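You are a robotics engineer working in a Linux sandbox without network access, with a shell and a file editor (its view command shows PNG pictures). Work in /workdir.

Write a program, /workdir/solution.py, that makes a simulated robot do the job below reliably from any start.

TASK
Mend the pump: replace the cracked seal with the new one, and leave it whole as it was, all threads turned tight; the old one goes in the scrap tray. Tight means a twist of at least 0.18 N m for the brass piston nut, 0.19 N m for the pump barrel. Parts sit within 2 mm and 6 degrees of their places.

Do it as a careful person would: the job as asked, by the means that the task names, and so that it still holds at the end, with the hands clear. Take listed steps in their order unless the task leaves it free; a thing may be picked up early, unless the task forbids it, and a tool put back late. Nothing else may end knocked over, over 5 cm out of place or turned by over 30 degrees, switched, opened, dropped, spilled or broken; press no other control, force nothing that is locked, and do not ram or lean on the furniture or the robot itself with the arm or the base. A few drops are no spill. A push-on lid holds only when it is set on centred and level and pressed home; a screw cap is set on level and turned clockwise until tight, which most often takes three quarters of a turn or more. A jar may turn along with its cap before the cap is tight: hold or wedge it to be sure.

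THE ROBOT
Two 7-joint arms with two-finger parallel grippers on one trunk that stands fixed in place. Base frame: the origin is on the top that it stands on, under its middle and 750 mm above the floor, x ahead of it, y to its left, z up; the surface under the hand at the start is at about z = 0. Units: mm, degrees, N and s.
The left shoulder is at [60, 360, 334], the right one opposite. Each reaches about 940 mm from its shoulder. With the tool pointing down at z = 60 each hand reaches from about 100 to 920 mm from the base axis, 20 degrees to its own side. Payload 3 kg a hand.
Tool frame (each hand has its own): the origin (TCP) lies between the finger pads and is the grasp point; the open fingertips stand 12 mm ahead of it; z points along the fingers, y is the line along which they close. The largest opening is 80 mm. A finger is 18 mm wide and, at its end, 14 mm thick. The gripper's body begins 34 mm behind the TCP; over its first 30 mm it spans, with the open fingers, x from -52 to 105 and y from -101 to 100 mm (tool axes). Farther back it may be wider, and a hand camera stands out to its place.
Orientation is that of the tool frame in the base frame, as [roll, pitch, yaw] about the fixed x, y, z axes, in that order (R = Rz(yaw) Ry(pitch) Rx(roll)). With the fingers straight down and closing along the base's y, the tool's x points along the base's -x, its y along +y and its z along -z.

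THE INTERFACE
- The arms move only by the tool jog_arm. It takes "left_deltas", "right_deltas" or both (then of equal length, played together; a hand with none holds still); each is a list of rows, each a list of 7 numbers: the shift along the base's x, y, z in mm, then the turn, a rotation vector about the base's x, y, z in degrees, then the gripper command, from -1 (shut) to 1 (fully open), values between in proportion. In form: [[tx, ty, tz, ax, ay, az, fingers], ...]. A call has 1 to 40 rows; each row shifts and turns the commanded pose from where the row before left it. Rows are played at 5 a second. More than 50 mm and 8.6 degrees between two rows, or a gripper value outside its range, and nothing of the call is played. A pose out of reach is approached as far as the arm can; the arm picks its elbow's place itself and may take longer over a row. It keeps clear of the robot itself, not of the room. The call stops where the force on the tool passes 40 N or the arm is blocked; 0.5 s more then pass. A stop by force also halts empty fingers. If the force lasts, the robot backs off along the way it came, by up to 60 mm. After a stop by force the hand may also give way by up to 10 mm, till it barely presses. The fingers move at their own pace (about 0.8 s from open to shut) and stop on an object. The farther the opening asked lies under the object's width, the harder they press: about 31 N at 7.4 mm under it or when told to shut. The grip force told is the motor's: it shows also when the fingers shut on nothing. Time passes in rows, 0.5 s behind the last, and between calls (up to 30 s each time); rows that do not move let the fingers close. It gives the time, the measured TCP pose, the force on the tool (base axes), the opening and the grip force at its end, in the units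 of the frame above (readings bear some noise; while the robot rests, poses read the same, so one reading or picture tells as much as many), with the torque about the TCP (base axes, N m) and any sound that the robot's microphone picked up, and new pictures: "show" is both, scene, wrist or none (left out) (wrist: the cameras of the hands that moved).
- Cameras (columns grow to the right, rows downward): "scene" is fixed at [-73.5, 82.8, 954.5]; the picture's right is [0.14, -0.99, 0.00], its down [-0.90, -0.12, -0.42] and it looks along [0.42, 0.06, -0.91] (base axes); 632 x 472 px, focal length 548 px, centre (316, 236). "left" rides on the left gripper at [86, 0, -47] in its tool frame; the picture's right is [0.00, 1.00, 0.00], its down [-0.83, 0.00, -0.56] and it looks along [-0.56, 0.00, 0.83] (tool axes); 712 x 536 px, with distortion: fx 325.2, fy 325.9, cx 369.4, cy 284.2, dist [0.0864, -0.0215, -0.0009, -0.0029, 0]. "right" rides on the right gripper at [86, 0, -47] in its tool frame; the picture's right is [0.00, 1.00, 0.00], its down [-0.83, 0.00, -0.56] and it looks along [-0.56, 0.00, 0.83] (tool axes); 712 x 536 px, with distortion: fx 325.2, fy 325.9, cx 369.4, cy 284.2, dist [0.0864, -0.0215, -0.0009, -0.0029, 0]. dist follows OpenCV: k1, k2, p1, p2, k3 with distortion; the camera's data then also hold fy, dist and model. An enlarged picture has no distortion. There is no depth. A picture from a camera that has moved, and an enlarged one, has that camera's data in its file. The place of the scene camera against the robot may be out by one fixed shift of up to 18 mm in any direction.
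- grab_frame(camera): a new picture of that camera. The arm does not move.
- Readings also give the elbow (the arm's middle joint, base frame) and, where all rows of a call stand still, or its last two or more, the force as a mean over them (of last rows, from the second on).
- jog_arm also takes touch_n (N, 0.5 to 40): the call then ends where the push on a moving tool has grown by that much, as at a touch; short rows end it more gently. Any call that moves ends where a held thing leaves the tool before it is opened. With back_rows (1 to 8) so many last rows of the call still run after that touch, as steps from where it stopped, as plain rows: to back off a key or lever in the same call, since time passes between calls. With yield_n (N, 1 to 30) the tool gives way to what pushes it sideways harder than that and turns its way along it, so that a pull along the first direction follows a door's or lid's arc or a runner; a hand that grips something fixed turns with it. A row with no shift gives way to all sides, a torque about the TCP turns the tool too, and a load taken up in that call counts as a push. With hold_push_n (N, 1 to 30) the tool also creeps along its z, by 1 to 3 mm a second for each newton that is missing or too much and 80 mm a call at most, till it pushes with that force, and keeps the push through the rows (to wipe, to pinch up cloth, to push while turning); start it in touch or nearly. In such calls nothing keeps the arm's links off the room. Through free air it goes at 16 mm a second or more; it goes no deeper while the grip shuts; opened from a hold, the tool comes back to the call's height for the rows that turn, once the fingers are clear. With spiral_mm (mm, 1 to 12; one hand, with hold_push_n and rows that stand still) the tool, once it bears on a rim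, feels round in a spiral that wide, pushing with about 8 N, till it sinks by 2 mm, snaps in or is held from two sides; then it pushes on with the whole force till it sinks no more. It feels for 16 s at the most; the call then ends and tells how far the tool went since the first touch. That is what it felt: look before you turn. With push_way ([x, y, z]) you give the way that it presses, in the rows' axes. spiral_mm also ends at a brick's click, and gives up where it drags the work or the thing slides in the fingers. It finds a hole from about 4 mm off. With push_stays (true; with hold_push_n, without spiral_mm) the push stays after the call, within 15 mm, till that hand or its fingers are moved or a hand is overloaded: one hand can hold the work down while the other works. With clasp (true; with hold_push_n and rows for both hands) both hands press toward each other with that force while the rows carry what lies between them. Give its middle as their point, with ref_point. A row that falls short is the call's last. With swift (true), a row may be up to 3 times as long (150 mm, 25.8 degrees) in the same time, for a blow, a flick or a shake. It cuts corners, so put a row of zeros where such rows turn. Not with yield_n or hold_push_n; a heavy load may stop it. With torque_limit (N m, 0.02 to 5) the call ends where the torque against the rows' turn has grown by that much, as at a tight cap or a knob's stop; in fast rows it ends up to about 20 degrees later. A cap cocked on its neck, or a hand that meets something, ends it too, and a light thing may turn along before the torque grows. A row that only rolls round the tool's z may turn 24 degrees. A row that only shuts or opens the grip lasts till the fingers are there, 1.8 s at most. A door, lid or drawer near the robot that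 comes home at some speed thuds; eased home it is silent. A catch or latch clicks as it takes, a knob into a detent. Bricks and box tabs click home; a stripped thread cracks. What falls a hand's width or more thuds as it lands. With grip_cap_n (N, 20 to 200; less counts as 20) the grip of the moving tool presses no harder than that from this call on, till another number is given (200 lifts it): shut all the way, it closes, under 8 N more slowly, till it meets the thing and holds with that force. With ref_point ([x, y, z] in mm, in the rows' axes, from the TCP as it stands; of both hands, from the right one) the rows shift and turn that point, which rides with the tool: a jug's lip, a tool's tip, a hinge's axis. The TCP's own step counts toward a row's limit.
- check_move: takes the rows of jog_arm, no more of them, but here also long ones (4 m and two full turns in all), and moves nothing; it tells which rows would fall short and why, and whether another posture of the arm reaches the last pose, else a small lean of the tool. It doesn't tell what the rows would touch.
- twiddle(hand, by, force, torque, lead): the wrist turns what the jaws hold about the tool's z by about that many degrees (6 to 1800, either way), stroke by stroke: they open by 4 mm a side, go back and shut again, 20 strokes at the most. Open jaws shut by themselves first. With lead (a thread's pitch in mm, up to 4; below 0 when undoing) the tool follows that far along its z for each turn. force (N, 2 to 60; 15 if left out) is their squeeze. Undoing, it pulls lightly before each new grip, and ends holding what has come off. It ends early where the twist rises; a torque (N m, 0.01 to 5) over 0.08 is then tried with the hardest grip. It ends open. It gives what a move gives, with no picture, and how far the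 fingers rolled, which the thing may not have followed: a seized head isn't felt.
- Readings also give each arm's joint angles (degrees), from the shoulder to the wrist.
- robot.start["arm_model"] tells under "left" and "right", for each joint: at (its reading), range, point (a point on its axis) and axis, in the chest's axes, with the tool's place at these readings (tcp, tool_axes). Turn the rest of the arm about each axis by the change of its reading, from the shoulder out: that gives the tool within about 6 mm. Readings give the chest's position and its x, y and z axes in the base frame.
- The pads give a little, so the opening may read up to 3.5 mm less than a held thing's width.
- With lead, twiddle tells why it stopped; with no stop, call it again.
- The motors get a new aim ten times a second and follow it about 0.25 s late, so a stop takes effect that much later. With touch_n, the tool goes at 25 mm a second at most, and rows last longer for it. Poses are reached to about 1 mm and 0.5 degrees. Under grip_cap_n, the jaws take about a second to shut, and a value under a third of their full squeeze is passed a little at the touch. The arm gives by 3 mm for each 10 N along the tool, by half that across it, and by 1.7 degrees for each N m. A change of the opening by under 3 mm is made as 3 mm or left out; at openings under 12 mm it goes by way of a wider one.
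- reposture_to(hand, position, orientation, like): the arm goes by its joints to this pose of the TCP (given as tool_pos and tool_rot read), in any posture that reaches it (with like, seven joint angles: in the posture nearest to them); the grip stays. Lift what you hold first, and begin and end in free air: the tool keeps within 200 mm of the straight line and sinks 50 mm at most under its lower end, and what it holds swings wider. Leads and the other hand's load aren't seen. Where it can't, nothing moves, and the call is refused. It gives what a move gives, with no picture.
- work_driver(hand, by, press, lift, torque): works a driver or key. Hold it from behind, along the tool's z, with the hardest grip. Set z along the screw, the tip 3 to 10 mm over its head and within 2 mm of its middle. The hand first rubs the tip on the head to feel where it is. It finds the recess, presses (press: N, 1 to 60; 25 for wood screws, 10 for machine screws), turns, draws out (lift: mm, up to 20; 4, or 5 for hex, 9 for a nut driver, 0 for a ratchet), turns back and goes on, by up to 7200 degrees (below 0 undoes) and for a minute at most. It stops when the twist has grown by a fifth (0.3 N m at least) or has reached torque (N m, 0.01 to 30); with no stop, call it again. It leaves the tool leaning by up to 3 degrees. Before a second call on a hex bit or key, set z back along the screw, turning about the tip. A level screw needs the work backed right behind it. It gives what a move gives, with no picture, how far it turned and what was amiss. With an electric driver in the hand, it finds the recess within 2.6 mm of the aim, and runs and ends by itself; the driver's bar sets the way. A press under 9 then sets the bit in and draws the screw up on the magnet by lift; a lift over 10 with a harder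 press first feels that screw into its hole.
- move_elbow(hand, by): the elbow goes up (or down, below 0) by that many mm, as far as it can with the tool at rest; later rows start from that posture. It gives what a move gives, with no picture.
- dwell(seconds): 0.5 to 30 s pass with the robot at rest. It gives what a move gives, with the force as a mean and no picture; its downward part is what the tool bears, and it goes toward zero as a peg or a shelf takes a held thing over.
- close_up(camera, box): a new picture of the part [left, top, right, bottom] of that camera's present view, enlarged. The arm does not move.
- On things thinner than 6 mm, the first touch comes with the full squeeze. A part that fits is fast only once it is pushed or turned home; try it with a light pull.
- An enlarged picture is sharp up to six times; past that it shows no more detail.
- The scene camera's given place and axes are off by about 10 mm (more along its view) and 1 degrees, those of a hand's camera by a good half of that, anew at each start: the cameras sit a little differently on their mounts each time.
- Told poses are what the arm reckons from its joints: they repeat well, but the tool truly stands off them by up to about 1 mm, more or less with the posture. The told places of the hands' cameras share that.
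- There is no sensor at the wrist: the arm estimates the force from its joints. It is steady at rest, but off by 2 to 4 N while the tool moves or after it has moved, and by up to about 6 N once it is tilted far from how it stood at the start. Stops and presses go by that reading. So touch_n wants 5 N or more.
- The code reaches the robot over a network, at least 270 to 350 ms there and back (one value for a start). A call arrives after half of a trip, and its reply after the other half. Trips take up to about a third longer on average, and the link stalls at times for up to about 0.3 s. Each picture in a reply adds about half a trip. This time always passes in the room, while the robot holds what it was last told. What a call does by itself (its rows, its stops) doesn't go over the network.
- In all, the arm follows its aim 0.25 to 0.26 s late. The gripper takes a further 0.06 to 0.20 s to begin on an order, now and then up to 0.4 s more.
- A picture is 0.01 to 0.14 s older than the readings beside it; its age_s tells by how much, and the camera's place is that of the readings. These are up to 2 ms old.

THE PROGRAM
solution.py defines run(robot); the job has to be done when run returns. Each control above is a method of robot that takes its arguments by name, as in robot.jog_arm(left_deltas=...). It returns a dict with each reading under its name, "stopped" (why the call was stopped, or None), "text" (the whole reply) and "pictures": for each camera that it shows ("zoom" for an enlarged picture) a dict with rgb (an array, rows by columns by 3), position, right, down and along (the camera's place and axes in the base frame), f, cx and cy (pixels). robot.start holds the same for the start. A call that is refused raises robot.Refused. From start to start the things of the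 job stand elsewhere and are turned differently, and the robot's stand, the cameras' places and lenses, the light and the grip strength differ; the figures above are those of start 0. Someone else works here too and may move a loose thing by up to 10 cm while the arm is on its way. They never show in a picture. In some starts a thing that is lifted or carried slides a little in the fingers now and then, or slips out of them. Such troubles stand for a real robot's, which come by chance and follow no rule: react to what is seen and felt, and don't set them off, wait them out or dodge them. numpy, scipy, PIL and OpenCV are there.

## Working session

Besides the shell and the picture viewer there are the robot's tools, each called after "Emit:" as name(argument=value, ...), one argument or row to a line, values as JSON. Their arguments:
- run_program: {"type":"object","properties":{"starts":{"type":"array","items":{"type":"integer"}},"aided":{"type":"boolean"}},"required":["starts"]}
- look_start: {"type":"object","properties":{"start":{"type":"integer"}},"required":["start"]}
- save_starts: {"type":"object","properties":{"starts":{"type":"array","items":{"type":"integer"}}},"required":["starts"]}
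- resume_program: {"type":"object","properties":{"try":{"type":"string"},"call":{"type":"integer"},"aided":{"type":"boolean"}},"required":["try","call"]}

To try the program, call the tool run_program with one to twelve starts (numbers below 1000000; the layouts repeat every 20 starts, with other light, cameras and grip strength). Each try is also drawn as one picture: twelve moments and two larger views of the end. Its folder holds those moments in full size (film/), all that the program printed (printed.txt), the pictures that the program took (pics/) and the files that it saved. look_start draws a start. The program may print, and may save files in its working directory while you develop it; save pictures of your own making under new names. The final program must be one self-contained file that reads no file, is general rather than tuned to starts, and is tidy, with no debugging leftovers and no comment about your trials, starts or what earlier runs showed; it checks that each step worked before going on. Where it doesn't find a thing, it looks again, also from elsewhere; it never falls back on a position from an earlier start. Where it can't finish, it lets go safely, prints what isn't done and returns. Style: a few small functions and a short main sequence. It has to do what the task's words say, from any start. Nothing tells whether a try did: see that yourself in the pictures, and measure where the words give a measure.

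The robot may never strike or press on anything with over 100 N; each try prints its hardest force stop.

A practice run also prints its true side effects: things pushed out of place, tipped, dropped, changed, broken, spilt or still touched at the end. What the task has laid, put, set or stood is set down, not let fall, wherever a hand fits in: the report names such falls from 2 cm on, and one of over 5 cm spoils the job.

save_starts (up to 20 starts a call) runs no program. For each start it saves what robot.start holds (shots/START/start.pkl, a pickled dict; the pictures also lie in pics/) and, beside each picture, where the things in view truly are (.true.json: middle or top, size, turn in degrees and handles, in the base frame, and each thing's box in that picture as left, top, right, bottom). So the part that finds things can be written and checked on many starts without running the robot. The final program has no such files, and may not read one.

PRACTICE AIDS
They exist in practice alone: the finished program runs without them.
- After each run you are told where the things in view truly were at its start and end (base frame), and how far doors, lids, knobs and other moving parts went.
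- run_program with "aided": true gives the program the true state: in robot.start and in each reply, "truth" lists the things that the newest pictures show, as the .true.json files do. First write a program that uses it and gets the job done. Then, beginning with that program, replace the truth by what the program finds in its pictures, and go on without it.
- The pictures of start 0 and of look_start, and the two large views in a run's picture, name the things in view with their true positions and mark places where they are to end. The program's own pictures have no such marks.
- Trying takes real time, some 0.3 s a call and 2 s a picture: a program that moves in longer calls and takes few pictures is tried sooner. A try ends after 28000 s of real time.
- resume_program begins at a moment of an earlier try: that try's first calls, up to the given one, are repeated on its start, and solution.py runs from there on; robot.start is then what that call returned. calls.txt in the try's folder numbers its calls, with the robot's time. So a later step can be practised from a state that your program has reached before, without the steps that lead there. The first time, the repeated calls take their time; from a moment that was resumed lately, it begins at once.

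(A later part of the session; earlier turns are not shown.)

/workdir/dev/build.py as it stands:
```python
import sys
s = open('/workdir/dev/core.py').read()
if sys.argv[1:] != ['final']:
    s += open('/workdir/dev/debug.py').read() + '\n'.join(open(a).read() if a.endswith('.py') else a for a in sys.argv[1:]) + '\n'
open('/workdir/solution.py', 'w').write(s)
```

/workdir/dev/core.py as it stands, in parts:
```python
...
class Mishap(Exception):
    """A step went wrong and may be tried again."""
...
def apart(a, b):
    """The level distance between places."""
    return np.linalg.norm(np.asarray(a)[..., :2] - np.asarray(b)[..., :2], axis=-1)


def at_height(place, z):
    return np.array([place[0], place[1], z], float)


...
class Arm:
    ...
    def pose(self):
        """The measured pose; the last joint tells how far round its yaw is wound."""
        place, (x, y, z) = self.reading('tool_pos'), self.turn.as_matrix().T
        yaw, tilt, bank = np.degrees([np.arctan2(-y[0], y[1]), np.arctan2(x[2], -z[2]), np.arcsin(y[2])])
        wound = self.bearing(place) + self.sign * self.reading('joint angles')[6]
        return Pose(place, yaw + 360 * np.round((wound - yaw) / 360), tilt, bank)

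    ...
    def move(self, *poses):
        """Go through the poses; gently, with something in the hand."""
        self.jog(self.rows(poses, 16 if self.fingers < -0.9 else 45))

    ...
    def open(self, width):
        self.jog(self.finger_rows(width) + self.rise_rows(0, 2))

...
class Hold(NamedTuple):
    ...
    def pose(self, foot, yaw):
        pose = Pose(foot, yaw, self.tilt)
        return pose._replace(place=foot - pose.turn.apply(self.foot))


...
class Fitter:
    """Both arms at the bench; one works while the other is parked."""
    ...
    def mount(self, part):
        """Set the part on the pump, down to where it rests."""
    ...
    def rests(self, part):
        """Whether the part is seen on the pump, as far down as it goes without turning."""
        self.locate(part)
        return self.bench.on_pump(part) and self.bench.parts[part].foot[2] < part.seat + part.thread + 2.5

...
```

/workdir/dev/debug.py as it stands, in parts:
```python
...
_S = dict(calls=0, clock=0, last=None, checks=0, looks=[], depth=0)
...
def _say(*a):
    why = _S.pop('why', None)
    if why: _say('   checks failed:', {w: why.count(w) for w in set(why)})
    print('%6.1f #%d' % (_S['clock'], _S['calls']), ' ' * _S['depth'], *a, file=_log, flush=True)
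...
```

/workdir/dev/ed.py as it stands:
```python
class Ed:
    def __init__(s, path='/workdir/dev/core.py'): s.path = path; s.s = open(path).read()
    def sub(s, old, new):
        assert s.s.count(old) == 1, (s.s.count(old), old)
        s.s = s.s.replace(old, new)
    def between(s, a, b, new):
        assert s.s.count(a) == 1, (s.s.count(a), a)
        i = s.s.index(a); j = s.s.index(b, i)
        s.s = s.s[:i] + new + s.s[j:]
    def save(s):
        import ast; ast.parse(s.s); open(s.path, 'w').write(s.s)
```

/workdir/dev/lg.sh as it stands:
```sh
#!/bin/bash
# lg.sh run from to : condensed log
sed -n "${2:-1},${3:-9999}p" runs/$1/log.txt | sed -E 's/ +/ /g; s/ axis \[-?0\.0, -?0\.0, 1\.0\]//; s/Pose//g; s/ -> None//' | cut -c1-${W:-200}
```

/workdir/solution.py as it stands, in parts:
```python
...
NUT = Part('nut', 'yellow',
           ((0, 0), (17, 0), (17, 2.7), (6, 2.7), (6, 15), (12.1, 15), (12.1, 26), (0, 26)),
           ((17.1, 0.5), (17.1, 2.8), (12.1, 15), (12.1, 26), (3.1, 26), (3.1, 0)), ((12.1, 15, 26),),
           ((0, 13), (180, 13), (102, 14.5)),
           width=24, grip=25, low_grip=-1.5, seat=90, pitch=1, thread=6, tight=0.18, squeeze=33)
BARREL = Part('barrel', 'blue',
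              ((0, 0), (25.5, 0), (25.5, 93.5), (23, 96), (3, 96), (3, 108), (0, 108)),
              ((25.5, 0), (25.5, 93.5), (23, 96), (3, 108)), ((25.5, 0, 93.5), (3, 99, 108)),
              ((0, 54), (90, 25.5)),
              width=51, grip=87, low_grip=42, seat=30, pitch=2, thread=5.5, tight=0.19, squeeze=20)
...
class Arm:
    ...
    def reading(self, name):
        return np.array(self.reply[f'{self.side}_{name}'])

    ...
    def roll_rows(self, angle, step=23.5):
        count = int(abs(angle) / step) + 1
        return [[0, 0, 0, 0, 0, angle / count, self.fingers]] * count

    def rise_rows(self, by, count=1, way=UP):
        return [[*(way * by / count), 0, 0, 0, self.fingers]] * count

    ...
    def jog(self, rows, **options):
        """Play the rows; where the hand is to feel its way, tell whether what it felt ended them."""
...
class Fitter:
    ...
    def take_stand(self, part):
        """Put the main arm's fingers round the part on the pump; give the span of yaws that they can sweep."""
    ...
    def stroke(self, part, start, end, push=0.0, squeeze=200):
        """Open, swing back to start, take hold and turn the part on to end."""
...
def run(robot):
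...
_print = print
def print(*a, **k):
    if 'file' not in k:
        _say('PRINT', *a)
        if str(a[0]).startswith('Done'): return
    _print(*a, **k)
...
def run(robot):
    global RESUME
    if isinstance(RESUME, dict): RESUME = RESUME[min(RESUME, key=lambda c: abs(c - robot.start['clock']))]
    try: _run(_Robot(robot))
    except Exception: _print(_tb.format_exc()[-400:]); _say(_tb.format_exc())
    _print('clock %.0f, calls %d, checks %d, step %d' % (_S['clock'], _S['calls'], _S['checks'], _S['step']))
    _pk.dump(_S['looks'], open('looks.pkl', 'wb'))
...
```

```bash
cd /workdir && W=170 dev/lg.sh 043_start172 | sed -n '/STEP 4/,/STEP 5/p' | grep -v "reposture\|parked\|way_to\|q0.[0-5]" | sed -E 's/\| at (\([^)]*\)).*/\1/' | head -60; for r in 161 171 172; do grep -B3 -A3 UNTWIST runs/043_start$r/log.txt | sed -E 's/ +/ /g' | cut -c1-220; done
```

```text
 394.1 #220 ==== STEP 4 put_on (new seal)
 394.1 #220 locate (new seal)
 400.1 #224 checks failed: {"the arm would meet the robot's body": 1}
 408.1 #230 fit new seal guess [86.7 42.8 0. ] Seen([89.9 42.6 0. ] q0.99) err [-0.1 0.6 0. ] tilt 0 yaw -62.0
 408.1 #230 take (new seal [154.9 110.7 87. ])
 408.1 #230 take_standing (new seal [154.9 110.7 87. ] False)
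 408.1 #254 checks failed: {"the arm would meet the robot's body": 24}
 429.6 #270 checks failed: {'joint at its end ( is at the shoulder': 2, "the arm would meet the robot's body": 10}
 429.6 #276 checks failed: {'joint at its end ( is at the shoulder': 2, "the arm would meet the robot's body": 3}
 429.6 #286 checks failed: {'joint at its end ( is at the shoulder': 8, "the arm would meet the robot's body": 1}
 429.6 #286 pick (Hold(new seal [ 2.7 0. 15.3] -10.0))
 429.6 #292 checks failed: {'joint at its end ( is at the shoulder': 2, "the arm would meet the robot's body": 3}
 450.2 #295 fit new seal guess [89.9 42.6 0. ] Seen([89.3 42.9 -0.2] q0.86) err [-0.7 0.9 -0.2] tilt 0 yaw -62.0
 455.1 #297 lift (Hold(new seal [ 3. -0. 14.6] -10.0))
 458.8 #299 pick -> Hold(new seal [ 3. -0. 14.6] -10.2) ([89.6 42.6 26.9] -100 -10)
 458.8 #299 take_standing -> Hold(new seal [ 3. -0. 14.6] -10.2) ([89.6 42.6 26.9] -100 -10)
 458.8 #383 checks failed: {"the arm would meet the robot's body": 84}
 458.8 #383 free_spot (Hold(new seal [ 3. -0. 14.6] -10.0) (left right))
 458.8 #387 checks failed: {"the arm would meet the robot's body": 4}
 458.8 #423 checks failed: {"the arm would meet the robot's body": 36}
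 458.8 #451 checks failed: {"the arm would meet the robot's body": 28}
 458.8 #455 checks failed: {"the arm would meet the robot's body": 4}
 458.8 #483 checks failed: {"the arm would meet the robot's body": 28}
 458.8 #495 checks failed: {"the arm would meet the robot's body": 12}
 458.8 #499 checks failed: {"the arm would meet the robot's body": 4}
 458.8 #567 checks failed: {"the arm would meet the robot's body": 68}
 458.8 #651 checks failed: {"the arm would meet the robot's body": 84}
 458.8 #723 checks failed: {"the arm would meet the robot's body": 72}
 458.8 #723 set_down (None)
 458.8 #723 PRINT Once more: there is no room for the new seal
 458.8 #723 recover ()
 620.6 #725 >> left hand out of reach, approached as far as the arm can: row 23 (row 23: joint 3, 4 at its end (1 is at the shoulder); short by 5.0 mm and 0.0 degrees)
 621.9 #726 >> left hand out of reach, approached as far as the arm can: row 2 (row 2: joint 3, 4 at its end (1 is at the shoulder); short by 5.0 mm and 0.0 degrees)
 623.2 #727 >> left hand out of reach, approached as far as the arm can: row 2 (row 2: joint 3, 4 at its end (1 is at the shoulder); short by 6.0 mm and 0.0 degrees)
 624.4 #728 >> left hand out of reach, approached as far as the arm can: row 2 (row 2: joint 3, 4 at its end (1 is at the shoulder); short by 5.0 mm and 0.0 degrees)
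 625.6 #729 >> left hand out of reach, approached as far as the arm can: row 2 (row 2: joint 3, 4 at its end (1 is at the shoulder); short by 5.0 mm and 0.0 degrees)
 626.9 #730 >> left hand out of reach, approached as far as the arm can: row 2 (row 2: joint 3, 4 at its end (1 is at the shoulder); short by 5.0 mm and 0.0 degrees)
 628.1 #731 >> left hand out of reach, approached as far as the arm can: row 2 (row 2: joint 3, 4 at its end (1 is at the shoulder); short by 5.0 mm and 0.0 degrees)
 629.4 #732 >> left hand out of reach, approached as far as the arm can: row 2 (row 2: joint 3, 4 at its end (1 is at the shoulder); short by 5.0 mm and 0.0 degrees)
 630.7 #733 >> left hand out of reach, approached as far as the arm can: row 2 (row 2: joint 3, 4 at its end (1 is at the shoulder); short by 5.0 mm and 0.0 degrees)
 631.9 #734 >> left hand out of reach, approached as far as the arm can: row 2 (row 2: joint 3, 4 at its end (1 is at the shoulder); short by 5.0 mm and 0.0 degrees)
 633.1 #735 >> left hand out of reach, approached as far as the arm can: row 2 (row 2: joint 3, 4 at its end (1 is at the shoulder); short by 5.0 mm and 0.0 degrees)
 634.4 #736 >> left hand out of reach, approached as far as the arm can: row 2 (row 2: joint 3, 4 at its end (1 is at the shoulder); short by 4.0 mm and 0.0 degrees)
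 635.8 #737 >> left hand out of reach, approached as far as the arm can: row 3 (row 3: joint 3, 4 at its end (1 is at the shoulder); short by 5.0 mm and 0.0 degrees)
 646.6 #739 UNTWIST left [290. 201. 400.5] [-98 65 148 150 -29 90 -23]
 654.4 #741 move_elbow [-71 -11 135 99 8 74 -28] [289.5, -199.3, 399.4] left hand out of reach, approached as far as the arm can: row 1
 654.4 #741 take (new seal [154.9 110.7 87. ])
 654.4 #751 checks failed: {'joint at its end ( is at the shoulder': 4, 'joint at its end ( is at the shoulder': 2, "the arm would meet the robot's body": 3}
 654.4 #761 checks failed: {'joint at its end ( is at the shoulder': 5, 'joint at its end ( is at the shoulder': 2, "the arm would meet the robot's body": 2}
 670.6 #763 fit new seal guess [154.9 111.9 136.2] Seen([154.7 112.7 136.6] axis [-0.01, -0.01, 1.0] q0.81) err [-0.4 0.6 -0.4] tilt 0 yaw -113.0
 670.6 #763 check_hold () ([154.5 111.7 151.1] -150 -10)
 670.6 #763 lower ([154.4 110.9 87. ] 103)
 676.5 #766 :: stopped in row 5 (left hand): the force on the tool changed [154.4 110.2 101.8] [ 0.3 -0.2 2.5] [0.05, -0.01, 0.05] [ 4 -52 84 172 86 61 -141]
 676.5 #766 bear_down ([154.4 110.9 87. ]) -> 0.27 ([154.4 110.2 101.8] -150 -10)
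 676.5 #766 lower -> 0.27 ([154.4 110.2 101.8] -150 -10)
 676.5 #766 let_go ([154.4 110.9 87. ])
 680.5 #768 locate (new seal)
 691.7 #773 fit new seal guess [154.4 110.9 87. ] Seen([154. 110.8 88.1] q0.86) err [-0. 0.8 1.1] tilt 0 yaw -113.0
 691.7 #773 PRINT Done: put on the new seal
 691.7 #773 ==== STEP 5 put_on (nut)
 65.9 #30 fit barrel guess [354. 110.4 30. ] Seen([354. 110.5 30.4] axis [0.0, 0.0, 1.0] q0.96) err [-1. 0.5 0.4] tilt 0 yaw -90.0
 65.9 #30 fit barrel guess [354. 110.4 30. ] Seen([354. 110.7 30. ] axis [0.0, 0.0, 1.0] q0.93) err [-1. 0.7 -0. ] tilt 0 yaw -90.0
 65.9 #30 fit barrel guess [354. 110.4 30. ] Seen([354.3 110.3 29.4] axis [0.0, 0.0, 1.0] q0.93) err [-0.7 0.3 -0.6] tilt 0 yaw -90.0
 75.8 #31 UNTWIST right [ 289.7 -199.3 399.9] [ 150 76 -141 149 39 100 -100]
 81.1 #33 move_elbow [122 15 -60 98 13 75 -31] [291.3, 199.3, 399.8] right hand out of reach, approached as far as the arm can: row 1
 83.6 #34 reposture_to [ 77 8 -10 98 1 74 -23] [290.5, 200.0, 399.9] 
 86.5 #35 reposture_to [ 59 -56 -18 152 -15 83 -39] [290.0, -200.5, 400.1] 
--
 748.3 #399 PRINT Done: screw on the barrel
 748.3 #399 ==== STEP 7 stand_back ()
 748.3 #399 recover ()
 759.5 #403 UNTWIST right [ 331. -519.8 400.1] [-129 84 135 142 -49 110 -66]
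 766.3 #405 move_elbow [-70 -11 134 98 8 74 -28] [290.1, 198.9, 400.6] right hand out of reach, approached as far as the arm can: row 1
 772.3 #406 reposture_to [ 74 8 -7 98 1 74 -23] [289.9, 200.2, 399.9] 
 775.1 #407 reposture_to [ 59 -56 -18 152 -15 82 -39] [289.7, -200.0, 399.8] 
 373.1 #220 PRINT Done: lay the cracked seal in the tray
 373.1 #220 ==== STEP 4 put_on (new seal)
 373.1 #220 locate (new seal)
 377.8 #221 UNTWIST right [ 290.3 -199.9 399.1] [-76 79 140 148 -41 104 -7]
 382.6 #223 move_elbow [ 12 16 63 98 -15 76 -12] [289.8, 199.8, 400.1] right hand out of reach, approached as far as the arm can: row 1
 385.6 #224 reposture_to [ 76 8 -9 98 1 74 -23] [289.9, 199.9, 400.2] 
 388.4 #225 reposture_to [ 59 -56 -18 152 -15 82 -39] [290.1, -200.7, 399.7] 
 633.1 #735 >> left hand out of reach, approached as far as the arm can: row 2 (row 2: joint 3, 4 at its end (1 is at the shoulder); short by 5.0 mm and 0.0 degrees)
 634.4 #736 >> left hand out of reach, approached as far as the arm can: row 2 (row 2: joint 3, 4 at its end (1 is at the shoulder); short by 4.0 mm and 0.0 degrees)
 635.8 #737 >> left hand out of reach, approached as far as the arm can: row 3 (row 3: joint 3, 4 at its end (1 is at the shoulder); short by 5.0 mm and 0.0 degrees)
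 646.6 #739 UNTWIST left [290. 201. 400.5] [-98 65 148 150 -29 90 -23]
 654.4 #741 move_elbow [-71 -11 135 99 8 74 -28] [289.5, -199.3, 399.4] left hand out of reach, approached as far as the arm can: row 1
 654.4 #741 take (new seal [154.9 110.7 87. ])
 654.4 #751 checks failed: {'joint at its end ( is at the shoulder': 4, 'joint at its end ( is at the shoulder': 2, "the arm would meet the robot's body": 3}
```

```bash
cd /workdir && python3 - <<'E'
import sys; sys.path.insert(0,'dev')
from ed import Ed
e=Ed()
e.sub('''        slight, steep = (-10, 10), (20, 35, 45)
        for tilts, goals in (((0,), [goal]), (steep * may_tilt + slight, [goal]), ((0,), []), (steep + slight, [])):
''','''        aslant = (20, 35, 45, -10, 10)
        for tilts, goals in (((0,), [goal]), (aslant * may_tilt, [goal]), ((0,), []), (aslant, [])):
''')
e.sub('''        if self.hold or not self.rests(part):
            self.mount(part)
''','''        slipped = part not in self.bench.parts
        if self.hold or not self.rests(part) or slipped:
            self.mount(part)
''')
e.save()
E
cat > tmp/hook_onpump.py <<'E'
_DROPPED = set()
_lower = Fitter.lower
def _lower_drop(self, foot, clear):
    """practice only: let go just above the pump, to rehearse taking the part up again"""
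    part = self.hold.part
    if _S['step'] >= 4 and apart(foot, self.bench.pump) < 10 and part not in _DROPPED:
        _DROPPED.add(part)
        self.arm.move(self.hold.pose(at_height(foot, clear + 6), self.arm.pose.yaw))
        self.arm.open(part.opening)
        _say('DROP', part.name)
        raise Mishap('dropped ' + part.name)
    return _lower(self, foot, clear)
Fitter.lower = _lower_drop
E
grep "==== STEP 4" runs/043_start172/log.txt; python3 dev/build.py "RESUME=('043_start172',4)" tmp/hook_onpump.py; grep -n "STEP 4" -A12 runs/030_start112/log.txt | sed -E 's/ +/ /g' | cut -c1-170 | grep -v way_to | head -12
```

```text
 394.1 #220  ==== STEP 4 put_on (new seal)
115: 355.9 #211 ==== STEP 4 put_on (new seal)
116- 355.9 #211 locate (new seal)
117- 360.9 #215 checks failed: {"the arm would meet the robot's body": 1}
118- 360.9 #215 fit new seal guess [88.7 38.7 0. ] Seen([90. 41.9 0. ] axis [0.0, 0.0, 1.0] q0.34) err [-0. -0.1 0. ] tilt 0 yaw -62.0
119- 360.9 #216 fit new seal guess [154.7 110. 87. ] Seen([154.2 110.5 72.2] axis [0.0, 0.0, 1.0] q0.34) err [64.2 68.5 72.2] tilt 0 yaw -62.0
120- 360.9 #218 fit new seal guess [105.8 41.9 0. ] Seen([89.9 41.7 0. ] axis [0.0, 0.0, 1.0] q0.34) err [-0.1 -0.3 0. ] tilt 0 yaw -62.0
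121- 360.9 #218 fit new seal guess [105.8 41.9 14. ] Seen([115.7 55.2 14. ] axis [0.0, 0.0, -1.0] q0.19) err [25.7 13.2 0. ] tilt 0 yaw -62.0
122- 360.9 #218 fit new seal guess [94.7 36.2 22.2] Seen([86.5 30.6 22.2] axis [0.99, 0.11, 0.0] q0.39) err [ 3.4 -10.6 15.2] tilt 0 yaw -62.0
123- 360.9 #218 fit new seal guess [100.4 32.2 22.2] Seen([110. 34.6 22.2] axis [-1.0, -0.06, -0.0] q0.35) err [13.1 -7.9 15.2] tilt 0 yaw -62.0
124- 360.9 #219 fit new seal guess [156. 87. 0.] Seen([168.1 77.4 0. ] axis [0.0, 0.0, 1.0] q0.23) err [78.1 35.4 0. ] tilt 0 yaw -62.0
125- 360.9 #219 fit new seal guess [156. 87. 14.] Seen([145.5 95.2 14. ] axis [0.0, 0.0, -1.0] q0.20) err [55.5 53.2 0. ] tilt 0 yaw -62.0
126- 360.9 #219 fit new seal guess [141.4 78.2 22.2] Seen([143.1 73.6 22.2] axis [-0.1, -1.0, 0.0] q0.29) err [52.4 24.6 15.2] tilt 0 yaw -62.0
```

Emit:
resume_program(
  try="043_start172",
  call=220,
  aided=true,
)

```text
start 172: the program ran to its end; ended at 895 s after 370 calls; force stops 0; side effects: none; picture: runs/044_start172/film.png
truly, at the start (base frame, mm): new seal middle [90.0, 42.0, 7.0], turned -62.0 degrees; pump barrel middle [155.0, 110.0, 84.0], turned -90.0 degrees; scrap tray top [199.0, -47.0, 4.0], turned -105.0 degrees; pump leaflet middle [427.0, 189.0, 133.0], turned -95.0 degrees; scrap tray middle [199.0, -47.0, 13.0], turned -105.0 degrees
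truly, at the end (base frame, mm): pump barrel middle [155.0, 110.0, 84.0], turned 61.0 degrees; cracked seal middle [202.0, -45.0, 11.0], turned -90.0 degrees; scrap tray top [199.0, -47.0, 4.0], turned -105.0 degrees; bell leaflet middle [439.0, -620.0, 133.0], turned -90.0 degrees; cream gear wheel middle [225.0, -485.0, 5.0], turned -90.0 degrees
Once more: dropped new seal
Once more: dropped nut
Once more: dropped barrel
clock 895, calls 370, checks 200, step 7
```

```bash
cd /workdir; W=170 dev/lg.sh 044_start172 | grep -v "reposture\|parked\|way_to\|q0.[0-5]\|stroke\|locate\|bear_down\|force on the tool changed\|#0 PRINT" | sed -E 's/\| at (\([^)]*\)).*/\1/; s/guess \[[^]]*\]//' | grep -v "^ [0-9.]* #[0-9]* \(take_standing\|lower\|free_spot\) ->" | head -100
```

```text
 0.0 #0 ==== STEP 4 put_on (new seal)
 400.1 #4 checks failed: {"the arm would meet the robot's body": 1}
 408.4 #10 fit new seal  Seen([90. 42.6 0. ] q0.99) err [-0. 0.6 0. ] tilt 0 yaw -62.0
 408.4 #10 take (new seal [154.9 110.7 87. ])
 408.4 #10 take_standing (new seal [154.9 110.7 87. ] False)
 408.4 #34 checks failed: {"the arm would meet the robot's body": 24}
 429.9 #50 checks failed: {'joint at its end ( is at the shoulder': 2, "the arm would meet the robot's body": 10}
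 429.9 #62 checks failed: {'joint at its end ( is at the shoulder': 2, "the arm would meet the robot's body": 10}
 447.9 #90 checks failed: {"the arm would meet the robot's body": 24}
 447.9 #98 checks failed: {"the arm would meet the robot's body": 8}
 447.9 #102 checks failed: {"the arm would meet the robot's body": 4}
 447.9 #118 checks failed: {"the arm would meet the robot's body": 15}
 447.9 #118 pick (Hold(new seal [ 2.7 0. 15.3] -10.0))
 447.9 #134 checks failed: {"the arm would meet the robot's body": 15}
 479.3 #137 fit new seal  Seen([89.9 43.3 -0.3] q0.94) err [-0.1 1.3 -0.3] tilt 0 yaw -62.0
 484.2 #139 lift (Hold(new seal [ 3.3 0. 16.2] -10.0))
 487.8 #141 pick -> Hold(new seal [ 3.3 0. 16.2] -10.1) ([90.6 43.4 27.8] 63 -10)
 492.7 #145 fit new seal  Seen([154.6 109.9 133.6] axis [0.01, 0.01, 1.0] q0.93) err [ 0.7 1. -0.4] tilt 0 yaw -57.0
 492.7 #145 check_hold () ([155. 110.6 150. ] 68 -10)
 496.5 #147 DROP new seal
 496.5 #147 PRINT Once more: dropped new seal
 496.5 #147 recover ()
 504.3 #153 fit new seal  Seen([154.2 110.9 87. ] q0.86) err [ 0.2 0.9 -0. ] tilt 0 yaw -50.0
 504.3 #153 take (new seal [154.9 110.7 87. ])
 504.3 #153 take_standing (new seal [154.9 110.7 87. ] False)
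 504.3 #155 pick (Hold(new seal [ 0. 0. 14.5] 0.0))
 510.1 #159 fit new seal  Seen([154.2 110.9 86.5] q0.87) err [ 0.2 0.9 -0.5] tilt 0 yaw -50.0
 515.5 #161 lift (Hold(new seal [ 0.5 0. 14.2] 0.0))
 519.9 #163 pick -> Hold(new seal [ 0.1 0. 14.2] -0.2) ([154.6 110.4 123.5] 55 -0)
 522.5 #167 fit new seal  Seen([155.6 111.3 135.2] axis [0.01, 0.0, 1.0] q0.91) err [ 0.7 0.3 -0.8] tilt 0 yaw -49.0
 522.5 #167 check_hold () ([155.3 111. 149.8] 56 0)
 522.5 #167 lower ([154.8 110.1 87. ] 103)
 528.5 #170 let_go ([154.8 110.1 87. ])
 534.8 #175 fit new seal  Seen([154.2 110. 87. ] q0.88) err [-0.8 1. -0. ] tilt 0 yaw -49.0
 534.8 #175 PRINT Done: put on the new seal
 534.8 #175 ==== STEP 5 put_on (nut)
 538.2 #178 fit nut  Seen([239. 220.3 0. ] q0.90) err [-1. 1.3 0. ] tilt 0 yaw 106.0
 538.2 #178 take (nut [154.9 110.7 90. ])
 538.2 #178 take_standing (nut [154.9 110.7 90. ] False)
 538.2 #180 pick (Hold(nut [ 0. 0. 25.] 0.0))
 545.4 #184 fit nut  Seen([239.3 220.1 0.1] q0.89) err [-0.7 1.1 0.1] tilt 0 yaw 106.0
 550.2 #186 lift (Hold(nut [ 0.2 0. 24.7] 0.0))
 553.5 #188 pick -> Hold(nut [ 0.2 0. 24.7] -0.0) ([239.7 219.7 36.9] -2 0)
 558.8 #192 fit nut  Seen([155.3 109.9 120.4] axis [0.01, -0.01, 1.0] q0.84) err [-0.6 -0.2 -0.6] tilt 0 yaw 111.0
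 558.8 #192 check_hold () ([155. 109.9 149.5] 3 0)
 562.6 #194 DROP nut
 562.6 #194 PRINT Once more: dropped nut
 562.6 #194 recover ()
 569.8 #200 fit nut  Seen([154. 110.3 96.3] q0.89) err [-1. 0.3 0.3] tilt 0 yaw 112.0
 569.8 #200 take (nut [154.9 110.7 90. ])
 569.8 #200 take_standing (nut [154.9 110.7 90. ] False)
 569.8 #202 pick (Hold(nut [ 0. 0. 25.] 0.0))
 575.5 #206 fit nut  Seen([154.2 110.4 96. ] q0.86) err [-0.8 0.4 -0. ] tilt 0 yaw 112.0
 580.6 #208 lift (Hold(nut [-0.6 -0. 25. ] 0.0))
 583.8 #210 pick -> Hold(nut [-0.1 -0. 25. ] 0.1) ([154.4 110. 134.6] 17 0)
 586.4 #214 fit nut  Seen([154.9 110.2 123.7] axis [0.01, -0.0, 1.0] q0.84) err [-0. 0.2 -0.3] tilt 0 yaw 112.0
 586.4 #214 check_hold () ([154.4 109.7 149.5] 17 0)
 586.4 #214 lower ([154.8 110.1 96. ] 103)
 591.9 #217 let_go ([154.8 110.1 96. ])
 598.2 #222 fit nut  Seen([154.1 110.5 95.9] q0.86) err [-0.9 0.5 -0.1] tilt 0 yaw 112.0
 598.2 #222 screw_on (nut)
 598.2 #222 take_stand (nut)
 617.9 #248 take_stand -> (7.60 259.60) ([154.7 110.5 115.1] 17 -0)
 707.9 #261 >> stopped in row 3 (right hand): the torque grew by the amount asked; the commanded pose is now the measured one
 707.9 #261 :: stopped in row 3 (right hand): the torque grew by the amount [155.4 110.2 116.1] [ 0.3 -3. -0.6] [0.35, 0.14, 0.19] [ 45 14 31 141 -14 28 -100]
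 709.7 #262 tighten (nut 7.60 259.60) -> True ([155.3 109.3 116. ] 129 -1)
 714.6 #264 >> stopped in row 3 (right hand): the torque grew by the amount asked; the commanded pose is now the measured one
 714.6 #264 :: stopped in row 3 (right hand): the torque grew by the amount [155.8 110.2 116.1] [-0.7 -2. -1.4] [0.04, -0.09, -0.07] [ 43 14 33 141 -16 28 -98]
 716.4 #265 tighten (nut 7.60 259.60) -> True ([155. 109.7 115.8] 128 -0)
 721.2 #267 >> stopped in row 3 (right hand): the torque grew by the amount asked; the commanded pose is now the measured one
 721.2 #267 :: stopped in row 3 (right hand): the torque grew by the amount [155.7 110.2 116.1] [ 0.3 -0.7 1.8] [-0.12, 0.12, 0.06] [ 41 14 35 141 -17 28 -98]
 723.0 #268 tighten (nut 7.60 259.60) -> True ([155.2 109.8 115.9] 128 -0)
 730.1 #273 fit nut  Seen([154.2 111.2 88.5] q0.77) err [-0.8 1.2 -1.5] tilt 0 yaw 117.0
 730.1 #273 PRINT Done: screw on the nut
 730.1 #273 ==== STEP 6 put_on (barrel)
 734.3 #276 fit barrel  Seen([ 338.9 -130.7 0. ] q0.98) err [-0.1 1.3 0. ] tilt 0 yaw 56.0
 734.3 #276 take (barrel [154.9 110.7 30. ])
 734.3 #276 take_standing (barrel [154.9 110.7 30. ] False)
 734.3 #278 pick (Hold(barrel [ 0. 0. 87.] 0.0))
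 740.0 #282 fit barrel  Seen([ 338.8 -130.7 -0.3] q0.96) err [-0.2 1.3 -0.3] tilt 0 yaw 56.0
 745.1 #284 lift (Hold(barrel [-0. 0. 87.3] 0.0))
 748.9 #286 pick -> Hold(barrel [-0. 0. 87.3] -0.0) ([ 339.1 -131. 98.9] 133 0)
 756.2 #290 fit barrel  Seen([155.2 110.4 126.3] axis [0.0, 0.01, 1.0] q0.94) err [-0.8 0.7 -0.7] tilt 0 yaw 56.0
 756.2 #290 check_hold () ([154.5 110.3 213.4] 134 0)
 759.8 #292 DROP barrel
 759.8 #292 PRINT Once more: dropped barrel
 759.8 #292 recover ()
 767.3 #298 fit barrel  Seen([154.4 110.6 34.5] q0.96) err [-0.6 0.6 -0.5] tilt 0 yaw 62.0
 767.3 #298 take (barrel [154.9 110.7 30. ])
 767.3 #298 take_standing (barrel [154.9 110.7 30. ] False)
 767.3 #300 pick (Hold(barrel [ 0. 0. 87.] 0.0))
 772.8 #304 fit barrel  Seen([154.5 110.9 34.1] q0.93) err [-0.5 0.9 -0.9] tilt 0 yaw 62.0
 777.7 #306 lift (Hold(barrel [-0.5 0. 86.7] 0.0))
 786.7 #309 pick -> Hold(barrel [-1.3 -0. 86.7] 0.2) ([155.2 110.2 208.5] 134 0)
 789.2 #313 fit barrel  Seen([155.2 110.9 126.1] q0.93) err [ 0. 0.8 -0.9] tilt 0 yaw 62.0
 789.2 #313 check_hold () ([155.1 109.5 212.9] 134 0)
 789.2 #313 lower ([154.8 110.1 35.5] 114.52)
 799.0 #316 let_go ([154.8 110.1 35.5])
 805.1 #321 fit barrel  Seen([154.5 110.9 34.2] q0.95) err [-0.5 0.9 -0.8] tilt 0 yaw 62.0
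 805.1 #321 screw_on (barrel)
```

```bash
cd /workdir && python3 - <<'E'
import ast,re,collections
s=open('dev/core.py').read(); t=ast.parse(s)
words=collections.Counter(re.findall(r'[A-Za-z_]\w*',s))
defs=set()
for n in ast.walk(t):
    if isinstance(n,(ast.FunctionDef,ast.ClassDef)): defs.add(n.name)
    if isinstance(n,ast.Name) and isinstance(n.ctx,ast.Store): defs.add(n.id)
    if isinstance(n,ast.alias): defs.add(n.asname or n.name)
    if isinstance(n,ast.arg): defs.add(n.arg)
print('once only:',[d for d in defs if words[d]<2])
print('long lines',[i for i,l in enumerate(s.split('\n'),1) if len(l)>120])
print(sorted(((n.end_lineno-n.lineno+1,n.name) for n in ast.walk(t) if isinstance(n,ast.FunctionDef)),reverse=True)[:8])
print(re.findall(r'truth|open\(.[a-z]+\.|pickle|start \d|layout|debug',s))
E
cp dev/core.py dev/core_v8.py; python3 dev/build.py final; cmp solution.py dev/core.py && wc -l solution.py
```

```text
once only: ['run']
long lines []
[(25, 'sightings'), (24, 'hand_over'), (21, 'camera_fix'), (19, 'take'), (19, 'run'), (19, 'edges'), (17, 'free_spots'), (17, 'coax')]
['open(hold.', 'open(part.', 'open(hold.', 'open(part.', 'open(part.', 'open(part.']
1393 solution.py
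```

Emit:
run_program(
  starts=[1003,1004,1007,1008,1012,1014,1015,1017,1018,1019,1002,1016],
)

```text
start 1003: the program ran to its end; ended at 744 s after 403 calls; force stops 0; side effects: none; picture: runs/045_start1003/film.png
truly, at the start (base frame, mm): new seal middle [374.0, -23.0, 7.0], turned -109.0 degrees; pump barrel middle [355.0, 110.0, 84.0], turned -90.0 degrees; scrap tray top [246.0, -42.0, 4.0], turned -109.0 degrees; pump leaflet middle [571.0, 182.0, 133.0], turned -88.0 degrees; scrap tray middle [246.0, -42.0, 13.0], turned -109.0 degrees
truly, at the end (base frame, mm): new seal middle [355.0, 110.0, 94.0], turned -111.0 degrees; pump barrel middle [355.0, 110.0, 84.0], turned 82.0 degrees; cracked seal middle [243.0, -44.0, 11.0], turned -88.0 degrees; scrap tray top [246.0, -42.0, 4.0], turned -109.0 degrees; red thumb lever middle [340.0, -422.0, 8.0], turned -76.0 degrees; cream gear wheel middle [425.0, -485.0, 5.0], turned -90.0 degrees; bell leaflet middle [639.0, -620.0, 133.0], turned -90.0 degrees
Done: find the pump, the tray and the new seal
Done: take off the barrel
Done: take off the nut
Done: lay the cracked seal in the tray
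Done: put on the new seal
Done: screw on the nut
Done: screw on the barrel

start 1004: the program ran to its end; ended at 751 s after 406 calls; force stops 0; side effects: none; picture: runs/045_start1004/film.png
truly, at the start (base frame, mm): new seal middle [298.0, 38.0, 7.0], turned 123.0 degrees; pump barrel middle [355.0, 110.0, 84.0], turned -90.0 degrees; scrap tray top [267.0, -96.0, 4.0], turned -74.0 degrees; pump leaflet middle [576.0, 57.0, 133.0], turned -71.0 degrees; scrap tray middle [267.0, -96.0, 13.0], turned -74.0 degrees
truly, at the end (base frame, mm): new seal middle [355.0, 110.0, 94.0], turned 122.0 degrees; pump barrel middle [355.0, 110.0, 84.0], turned 67.0 degrees; cracked seal middle [264.0, -101.0, 11.0], turned -97.0 degrees; scrap tray top [267.0, -96.0, 4.0], turned -74.0 degrees; red thumb lever middle [340.0, -422.0, 8.0], turned -76.0 degrees; cream gear wheel middle [425.0, -485.0, 5.0], turned -90.0 degrees; bell leaflet middle [639.0, -620.0, 133.0], turned -90.0 degrees
Done: find the pump, the tray and the new seal
Done: take off the barrel
Done: take off the nut
Done: lay the cracked seal in the tray
Done: put on the new seal
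Done: screw on the nut
Done: screw on the barrel

start 1007: the program ran to its end; ended at 806 s after 444 calls; force stops 1, the hardest at 40 N; side effects: none; picture: runs/045_start1007/film.png
truly, at the start (base frame, mm): new seal middle [247.0, -23.0, 7.0], turned 61.0 degrees; pump barrel middle [355.0, 110.0, 84.0], turned -90.0 degrees; scrap tray top [420.0, -16.0, 4.0], turned -102.0 degrees; pump leaflet middle [612.0, 207.0, 133.0], turned -92.0 degrees; scrap tray middle [420.0, -16.0, 13.0], turned -102.0 degrees
truly, at the end (base frame, mm): new seal middle [354.0, 110.0, 94.0], turned 58.0 degrees; pump barrel middle [355.0, 110.0, 84.0], turned 81.0 degrees; cracked seal middle [416.0, -19.0, 11.0], turned -78.0 degrees; scrap tray top [420.0, -16.0, 4.0], turned -102.0 degrees; red thumb lever middle [340.0, -422.0, 8.0], turned -76.0 degrees; cream gear wheel middle [425.0, -485.0, 5.0], turned -90.0 degrees; bell leaflet middle [639.0, -620.0, 133.0], turned -90.0 degrees
Done: find the pump, the tray and the new seal
Done: take off the barrel
Done: take off the nut
Done: lay the cracked seal in the tray
Done: put on the new seal
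Done: screw on the nut
Once more: stopped in row 5 (right hand): the force on the tool passed its limit at 40 N (the readings are from after the stop); the commanded pose is now the measured one
Done: screw on the barrel

start 1008: the program ran to its end; ended at 750 s after 408 calls; force stops 0; side effects: none; picture: runs/045_start1008/film.png
truly, at the start (base frame, mm): new seal middle [329.0, 36.0, 7.0], turned -71.0 degrees; pump barrel middle [355.0, 110.0, 84.0], turned -90.0 degrees; scrap tray top [395.0, -101.0, 4.0], turned -86.0 degrees; pump leaflet middle [610.0, 215.0, 133.0], turned -97.0 degrees; scrap tray middle [395.0, -101.0, 13.0], turned -86.0 degrees
truly, at the end (base frame, mm): new seal middle [355.0, 110.0, 94.0], turned -70.0 degrees; pump barrel middle [355.0, 110.0, 84.0], turned 81.0 degrees; cracked seal middle [392.0, -105.0, 11.0], turned -111.0 degrees; scrap tray top [395.0, -101.0, 4.0], turned -86.0 degrees; red thumb lever middle [340.0, -422.0, 8.0], turned -76.0 degrees; cream gear wheel middle [425.0, -485.0, 5.0], turned -90.0 degrees; bell leaflet middle [639.0, -620.0, 133.0], turned -90.0 degrees
Done: find the pump, the tray and the new seal
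Done: take off the barrel
Done: take off the nut
Done: lay the cracked seal in the tray
Done: put on the new seal
Done: screw on the nut
Done: screw on the barrel

start 1012: the program ran to its end; ended at 887 s after 584 calls; force stops 1, the hardest at 40 N; side effects: none; picture: runs/045_start1012/film.png
truly, at the start (base frame, mm): new seal middle [90.0, 42.0, 7.0], turned -62.0 degrees; pump barrel middle [155.0, 110.0, 84.0], turned -90.0 degrees; scrap tray top [199.0, -47.0, 4.0], turned -105.0 degrees; pump leaflet middle [427.0, 189.0, 133.0], turned -95.0 degrees
truly, at the end (base frame, mm): new seal middle [155.0, 111.0, 94.0], turned -56.0 degrees; pump barrel middle [155.0, 110.0, 84.0], turned 56.0 degrees; cracked seal middle [203.0, -46.0, 11.0], turned -91.0 degrees; scrap tray top [199.0, -47.0, 4.0], turned -105.0 degrees; bell leaflet middle [439.0, -620.0, 133.0], turned -90.0 degrees; cream gear wheel middle [225.0, -485.0, 5.0], turned -90.0 degrees
Done: find the pump, the tray and the new seal
Done: take off the barrel
Done: take off the nut
Done: lay the cracked seal in the tray
Done: put on the new seal
Done: screw on the nut
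Once more: stopped in row 5 (right hand): the force on the tool passed its limit at 40 N (the readings are from after the stop); the commanded pose is now the measured one
Done: screw on the barrel

start 1014: the program ran to its end; ended at 1004 s after 946 calls; force stops 0; side effects: none; picture: runs/045_start1014/film.png
truly, at the start (base frame, mm): new seal middle [21.0, -213.0, 7.0], turned 24.0 degrees; pump barrel middle [155.0, -40.0, 84.0], turned -90.0 degrees; scrap tray top [225.0, -224.0, 4.0], turned -62.0 degrees; pump leaflet middle [425.0, -76.0, 133.0], turned -86.0 degrees; bell leaflet middle [439.0, -770.0, 133.0], turned -90.0 degrees; scrap tray middle [225.0, -224.0, 13.0], turned -62.0 degrees
truly, at the end (base frame, mm): new seal middle [155.0, -40.0, 94.0], turned 68.0 degrees; pump barrel middle [155.0, -40.0, 84.0], turned 3.0 degrees; cracked seal middle [224.0, -230.0, 11.0], turned -88.0 degrees; scrap tray top [225.0, -224.0, 4.0], turned -62.0 degrees; bell leaflet middle [439.0, -770.0, 133.0], turned -90.0 degrees; cream gear wheel middle [225.0, -635.0, 5.0], turned -90.0 degrees; red thumb lever middle [140.0, -572.0, 8.0], turned -76.0 degrees
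Done: find the pump, the tray and the new seal
Done: take off the barrel
Done: take off the nut
Done: lay the cracked seal in the tray
Done: put on the new seal
Done: screw on the nut
Done: screw on the barrel

start 1015: the program ran to its end; ended at 763 s after 405 calls; force stops 0; side effects: none; picture: runs/045_start1015/film.png
truly, at the start (base frame, mm): new seal middle [254.0, -53.0, 7.0], turned 147.0 degrees; pump barrel middle [355.0, 110.0, 84.0], turned -90.0 degrees; scrap tray top [406.0, -38.0, 4.0], turned -108.0 degrees; pump leaflet middle [629.0, 69.0, 133.0], turned -92.0 degrees; scrap tray middle [406.0, -38.0, 13.0], turned -108.0 degrees
truly, at the end (base frame, mm): new seal middle [355.0, 110.0, 94.0], turned 147.0 degrees; pump barrel middle [355.0, 110.0, 84.0], turned 82.0 degrees; cracked seal middle [405.0, -34.0, 11.0], turned -131.0 degrees; scrap tray top [406.0, -38.0, 4.0], turned -108.0 degrees; red thumb lever middle [340.0, -422.0, 8.0], turned -76.0 degrees; cream gear wheel middle [425.0, -485.0, 5.0], turned -90.0 degrees; bell leaflet middle [639.0, -620.0, 133.0], turned -90.0 degrees
Done: find the pump, the tray and the new seal
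Done: take off the barrel
Done: take off the nut
Done: lay the cracked seal in the tray
Done: put on the new seal
Done: screw on the nut
Done: screw on the barrel

start 1017: the program ran to its end; ended at 796 s after 472 calls; force stops 0; side effects: none; picture: runs/045_start1017/film.png
truly, at the start (base frame, mm): new seal middle [267.0, -128.0, 7.0], turned -95.0 degrees; pump barrel middle [355.0, 110.0, 84.0], turned -90.0 degrees; scrap tray top [373.0, -128.0, 4.0], turned -95.0 degrees; pump leaflet middle [598.0, 102.0, 133.0], turned -99.0 degrees; scrap tray middle [373.0, -128.0, 13.0], turned -95.0 degrees
truly, at the end (base frame, mm): new seal middle [355.0, 110.0, 94.0], turned -99.0 degrees; pump barrel middle [355.0, 110.0, 84.0], turned 91.0 degrees; cracked seal middle [371.0, -132.0, 11.0], turned -33.0 degrees; scrap tray top [373.0, -128.0, 4.0], turned -95.0 degrees; red thumb lever middle [340.0, -422.0, 8.0], turned -76.0 degrees; cream gear wheel middle [425.0, -485.0, 5.0], turned -90.0 degrees; bell leaflet middle [639.0, -620.0, 133.0], turned -90.0 degrees
Done: find the pump, the tray and the new seal
Once more: stopped in row 9 (right hand): the held thing left the tool; the commanded pose is now the measured one
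Once more: stopped in row 16 (right hand): the held thing left the tool; the commanded pose is now the measured one
Done: take off the barrel
Done: take off the nut
Done: lay the cracked seal in the tray
Done: put on the new seal
Done: screw on the nut
Done: screw on the barrel

start 1018: the program ran to its end; ended at 726 s after 400 calls; force stops 0; side effects: none; picture: runs/045_start1018/film.png
truly, at the start (base frame, mm): new seal middle [221.0, -55.0, 7.0], turned 178.0 degrees; pump barrel middle [355.0, 110.0, 84.0], turned -90.0 degrees; scrap tray top [397.0, -99.0, 4.0], turned -93.0 degrees; pump leaflet middle [610.0, 49.0, 133.0], turned -81.0 degrees; scrap tray middle [397.0, -99.0, 13.0], turned -93.0 degrees
truly, at the end (base frame, mm): new seal middle [355.0, 110.0, 94.0], turned 174.0 degrees; pump barrel middle [355.0, 110.0, 84.0], turned 81.0 degrees; cracked seal middle [394.0, -101.0, 11.0], turned -71.0 degrees; scrap tray top [397.0, -99.0, 4.0], turned -93.0 degrees; red thumb lever middle [340.0, -422.0, 8.0], turned -76.0 degrees; cream gear wheel middle [425.0, -485.0, 5.0], turned -90.0 degrees; bell leaflet middle [639.0, -620.0, 133.0], turned -90.0 degrees
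Done: find the pump, the tray and the new seal
Done: take off the barrel
Done: take off the nut
Done: lay the cracked seal in the tray
Done: put on the new seal
Done: screw on the nut
Done: screw on the barrel

start 1019: the program ran to its end; ended at 783 s after 418 calls; force stops 0; side effects: none; picture: runs/045_start1019/film.png
truly, at the start (base frame, mm): new seal middle [459.0, 26.0, 7.0], turned -16.0 degrees; pump barrel middle [355.0, 110.0, 84.0], turned -90.0 degrees; scrap tray top [299.0, -51.0, 4.0], turned -5.0 degrees; pump leaflet middle [629.0, 82.0, 133.0], turned -92.0 degrees; scrap tray middle [299.0, -51.0, 13.0], turned -5.0 degrees
truly, at the end (base frame, mm): new seal middle [355.0, 110.0, 94.0], turned -30.0 degrees; pump barrel middle [355.0, 110.0, 84.0], turned 94.0 degrees; cracked seal middle [296.0, -55.0, 11.0], turned -160.0 degrees; scrap tray top [299.0, -51.0, 4.0], turned -5.0 degrees; red thumb lever middle [340.0, -422.0, 8.0], turned -76.0 degrees; cream gear wheel middle [425.0, -485.0, 5.0], turned -90.0 degrees; bell leaflet middle [639.0, -620.0, 133.0], turned -90.0 degrees
Done: find the pump, the tray and the new seal
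Done: take off the barrel
Done: take off the nut
Done: lay the cracked seal in the tray
Once more: the new seal is not where it was
Done: put on the new seal
Done: screw on the nut
Done: screw on the barrel

start 1002: the program ran to its end; ended at 920 s after 617 calls; force stops 0; side effects: none; picture: runs/045_start1002/film.png
truly, at the start (base frame, mm): new seal middle [175.0, 97.0, 7.0], turned -91.0 degrees; pump barrel middle [105.0, 10.0, 84.0], turned -90.0 degrees; scrap tray top [65.0, -180.0, 4.0], turned -149.0 degrees; pump leaflet middle [367.0, 96.0, 133.0], turned -87.0 degrees
truly, at the end (base frame, mm): pump barrel middle [105.0, 10.0, 84.0], turned -33.0 degrees; cracked seal middle [64.0, -186.0, 11.0], turned -70.0 degrees; scrap tray top [65.0, -180.0, 4.0], turned -149.0 degrees; bell leaflet middle [389.0, -720.0, 133.0], turned -90.0 degrees; cream gear wheel middle [175.0, -585.0, 5.0], turned -90.0 degrees
Done: find the pump, the tray and the new seal
Done: take off the barrel
Done: take off the nut
Done: lay the cracked seal in the tray
Done: put on the new seal
Done: screw on the nut
Done: screw on the barrel

start 1016: the program ran to its end; ended at 827 s after 487 calls; force stops 0; side effects: none; picture: runs/045_start1016/film.png
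truly, at the start (base frame, mm): new seal middle [128.0, -25.0, 7.0], turned 103.0 degrees; pump barrel middle [155.0, 60.0, 84.0], turned -90.0 degrees; scrap tray top [156.0, -170.0, 4.0], turned -88.0 degrees; pump leaflet middle [416.0, 128.0, 133.0], turned -85.0 degrees; scrap tray middle [156.0, -170.0, 13.0], turned -88.0 degrees
truly, at the end (base frame, mm): new seal middle [155.0, 61.0, 94.0], turned 102.0 degrees; brass piston nut middle [155.0, 60.0, 103.0], turned 115.0 degrees; pump barrel middle [155.0, 60.0, 84.0], turned 80.0 degrees; cracked seal middle [161.0, -175.0, 11.0], turned -32.0 degrees; scrap tray top [156.0, -170.0, 4.0], turned -88.0 degrees; bell leaflet middle [439.0, -670.0, 133.0], turned -90.0 degrees; cream gear wheel middle [225.0, -535.0, 5.0], turned -90.0 degrees; red thumb lever middle [140.0, -472.0, 8.0], turned -76.0 degrees
Done: find the pump, the tray and the new seal
Done: take off the barrel
Done: take off the nut
Done: lay the cracked seal in the tray
Done: put on the new seal
Once more: stopped in row 4 (right hand): the held thing left the tool; the commanded pose is now the measured one
Done: screw on the nut
Done: screw on the barrel
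```

```bash
cd /workdir && cp solution.py dev/final_v8.py && cat > tmp/hook_torque.py <<'E'
def HOOK(f, n):
    part = {6: NUT, 7: BARREL}[n]
    low, high = f.take_stand(part)
    arm, yaw = f.arm, (low + high) / 2
    f.stroke(part, yaw, yaw)
    arm.jog(arm.rise_rows(0, 3))
    out = [(0.0, float(arm.reading('torque')[2]))]
    y0 = arm.pose.yaw
    for k in range(22):
        arm.jog(arm.roll_rows(1.0 if k < 14 else 3.0) + arm.rise_rows(0, 3))
        out.append((round(float(arm.pose.yaw - y0), 1), float(arm.reading('torque')[2])))
    _print(part.name, 'grip', arm.reading('finger_force'), out)
    raise SystemError('measured')
E
for r in 165 174; do grep "==== STEP [67]" runs/043_start$r/log.txt; done
python3 - <<'E'
import re,subprocess
d={}
for r in (165,174):
    for l in open(f'/workdir/runs/043_start{r}/log.txt'):
        m=re.match(r'\s*([\d.]+) #(\d+)\s+==== STEP ([67])',l)
        if m: d[float(m[1])]=(f'043_start{r}',int(m[3]))
print(d)
subprocess.run(['python3','dev/build.py',f'RESUME={d}','tmp/hook_torque.py'],cwd='/workdir')
E
```

```text
 607.3 #330  ==== STEP 6 put_on (barrel)
 727.5 #399  ==== STEP 7 stand_back ()
 786.6 #625  ==== STEP 6 put_on (barrel)
 921.3 #736  ==== STEP 7 stand_back ()
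{607.3: ('043_start165', 6), 727.5: ('043_start165', 7), 786.6: ('043_start174', 6), 921.3: ('043_start174', 7)}
```

Emit:
resume_program(
  try="043_start165",
  call=330,
  aided=true,
)

```text
start 165: the program ran to its end; ended at 665 s after 50 calls; force stops 0; side effects: pump nut is still touched; picture: runs/046_start165/film.png
truly, at the start (base frame, mm): new seal middle [195.0, 37.0, 7.0], turned -64.0 degrees; pump barrel middle [255.0, 110.0, 84.0], turned -90.0 degrees; scrap tray top [322.0, -37.0, 4.0], turned 168.0 degrees; pump leaflet middle [527.0, 202.0, 133.0], turned -91.0 degrees
truly, at the end (base frame, mm): new seal middle [255.0, 110.0, 94.0], turned -68.0 degrees; brass piston nut middle [255.0, 110.0, 103.0], turned 12.0 degrees; pump barrel middle [437.0, -123.0, 54.0], turned 59.0 degrees; cracked seal middle [319.0, -41.0, 11.0], turned -28.0 degrees; scrap tray top [322.0, -37.0, 4.0], turned 168.0 degrees; scrap tray middle [322.0, -37.0, 13.0], turned 168.0 degrees; pump leaflet middle [527.0, 202.0, 133.0], turned -91.0 degrees
nut grip 30.7 [(0.0, 0.0), (0.6, -0.17), (2.0, -0.19), (2.8, -0.13), (4.0, -0.07), (4.9, -0.06), (6.0, 0.0), (6.8, -0.05), (8.0, -0.1), (8.7, -0.17), (10.1, -0.1), (11.0, -0.13), (11.8, -0.03), (13.3, 0.03), (14.1, 0.04), (17.2, 0.03), (20.2, 0.01), (23.4, -0.08), (26.3, 0.14), (29.6, 0.14), (32.4, 0.07), (34.6, -0.19), (37.8, -0.14)]
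ile "solution.py", line 1500, in run
    try: _run(_Robot(robot))
         ~~~~^^^^^^^^^^^^^^^
  File "solution.py", line 1386, in run
    fitter.attempt(*steps[0][1:])
    ~~~~~~~~~~~~~~^^^^^^^^^^^^^^^
  File "solution.py", line 1484, in _attempt2
    if HOOK: HOOK(self, n)
             ~~~~^^^^^^^^^
  File "solution.py", line 1526, in HOOK
    raise SystemError('measured')
SystemError: measured

clock 665, calls 50, checks 22, step 6
```

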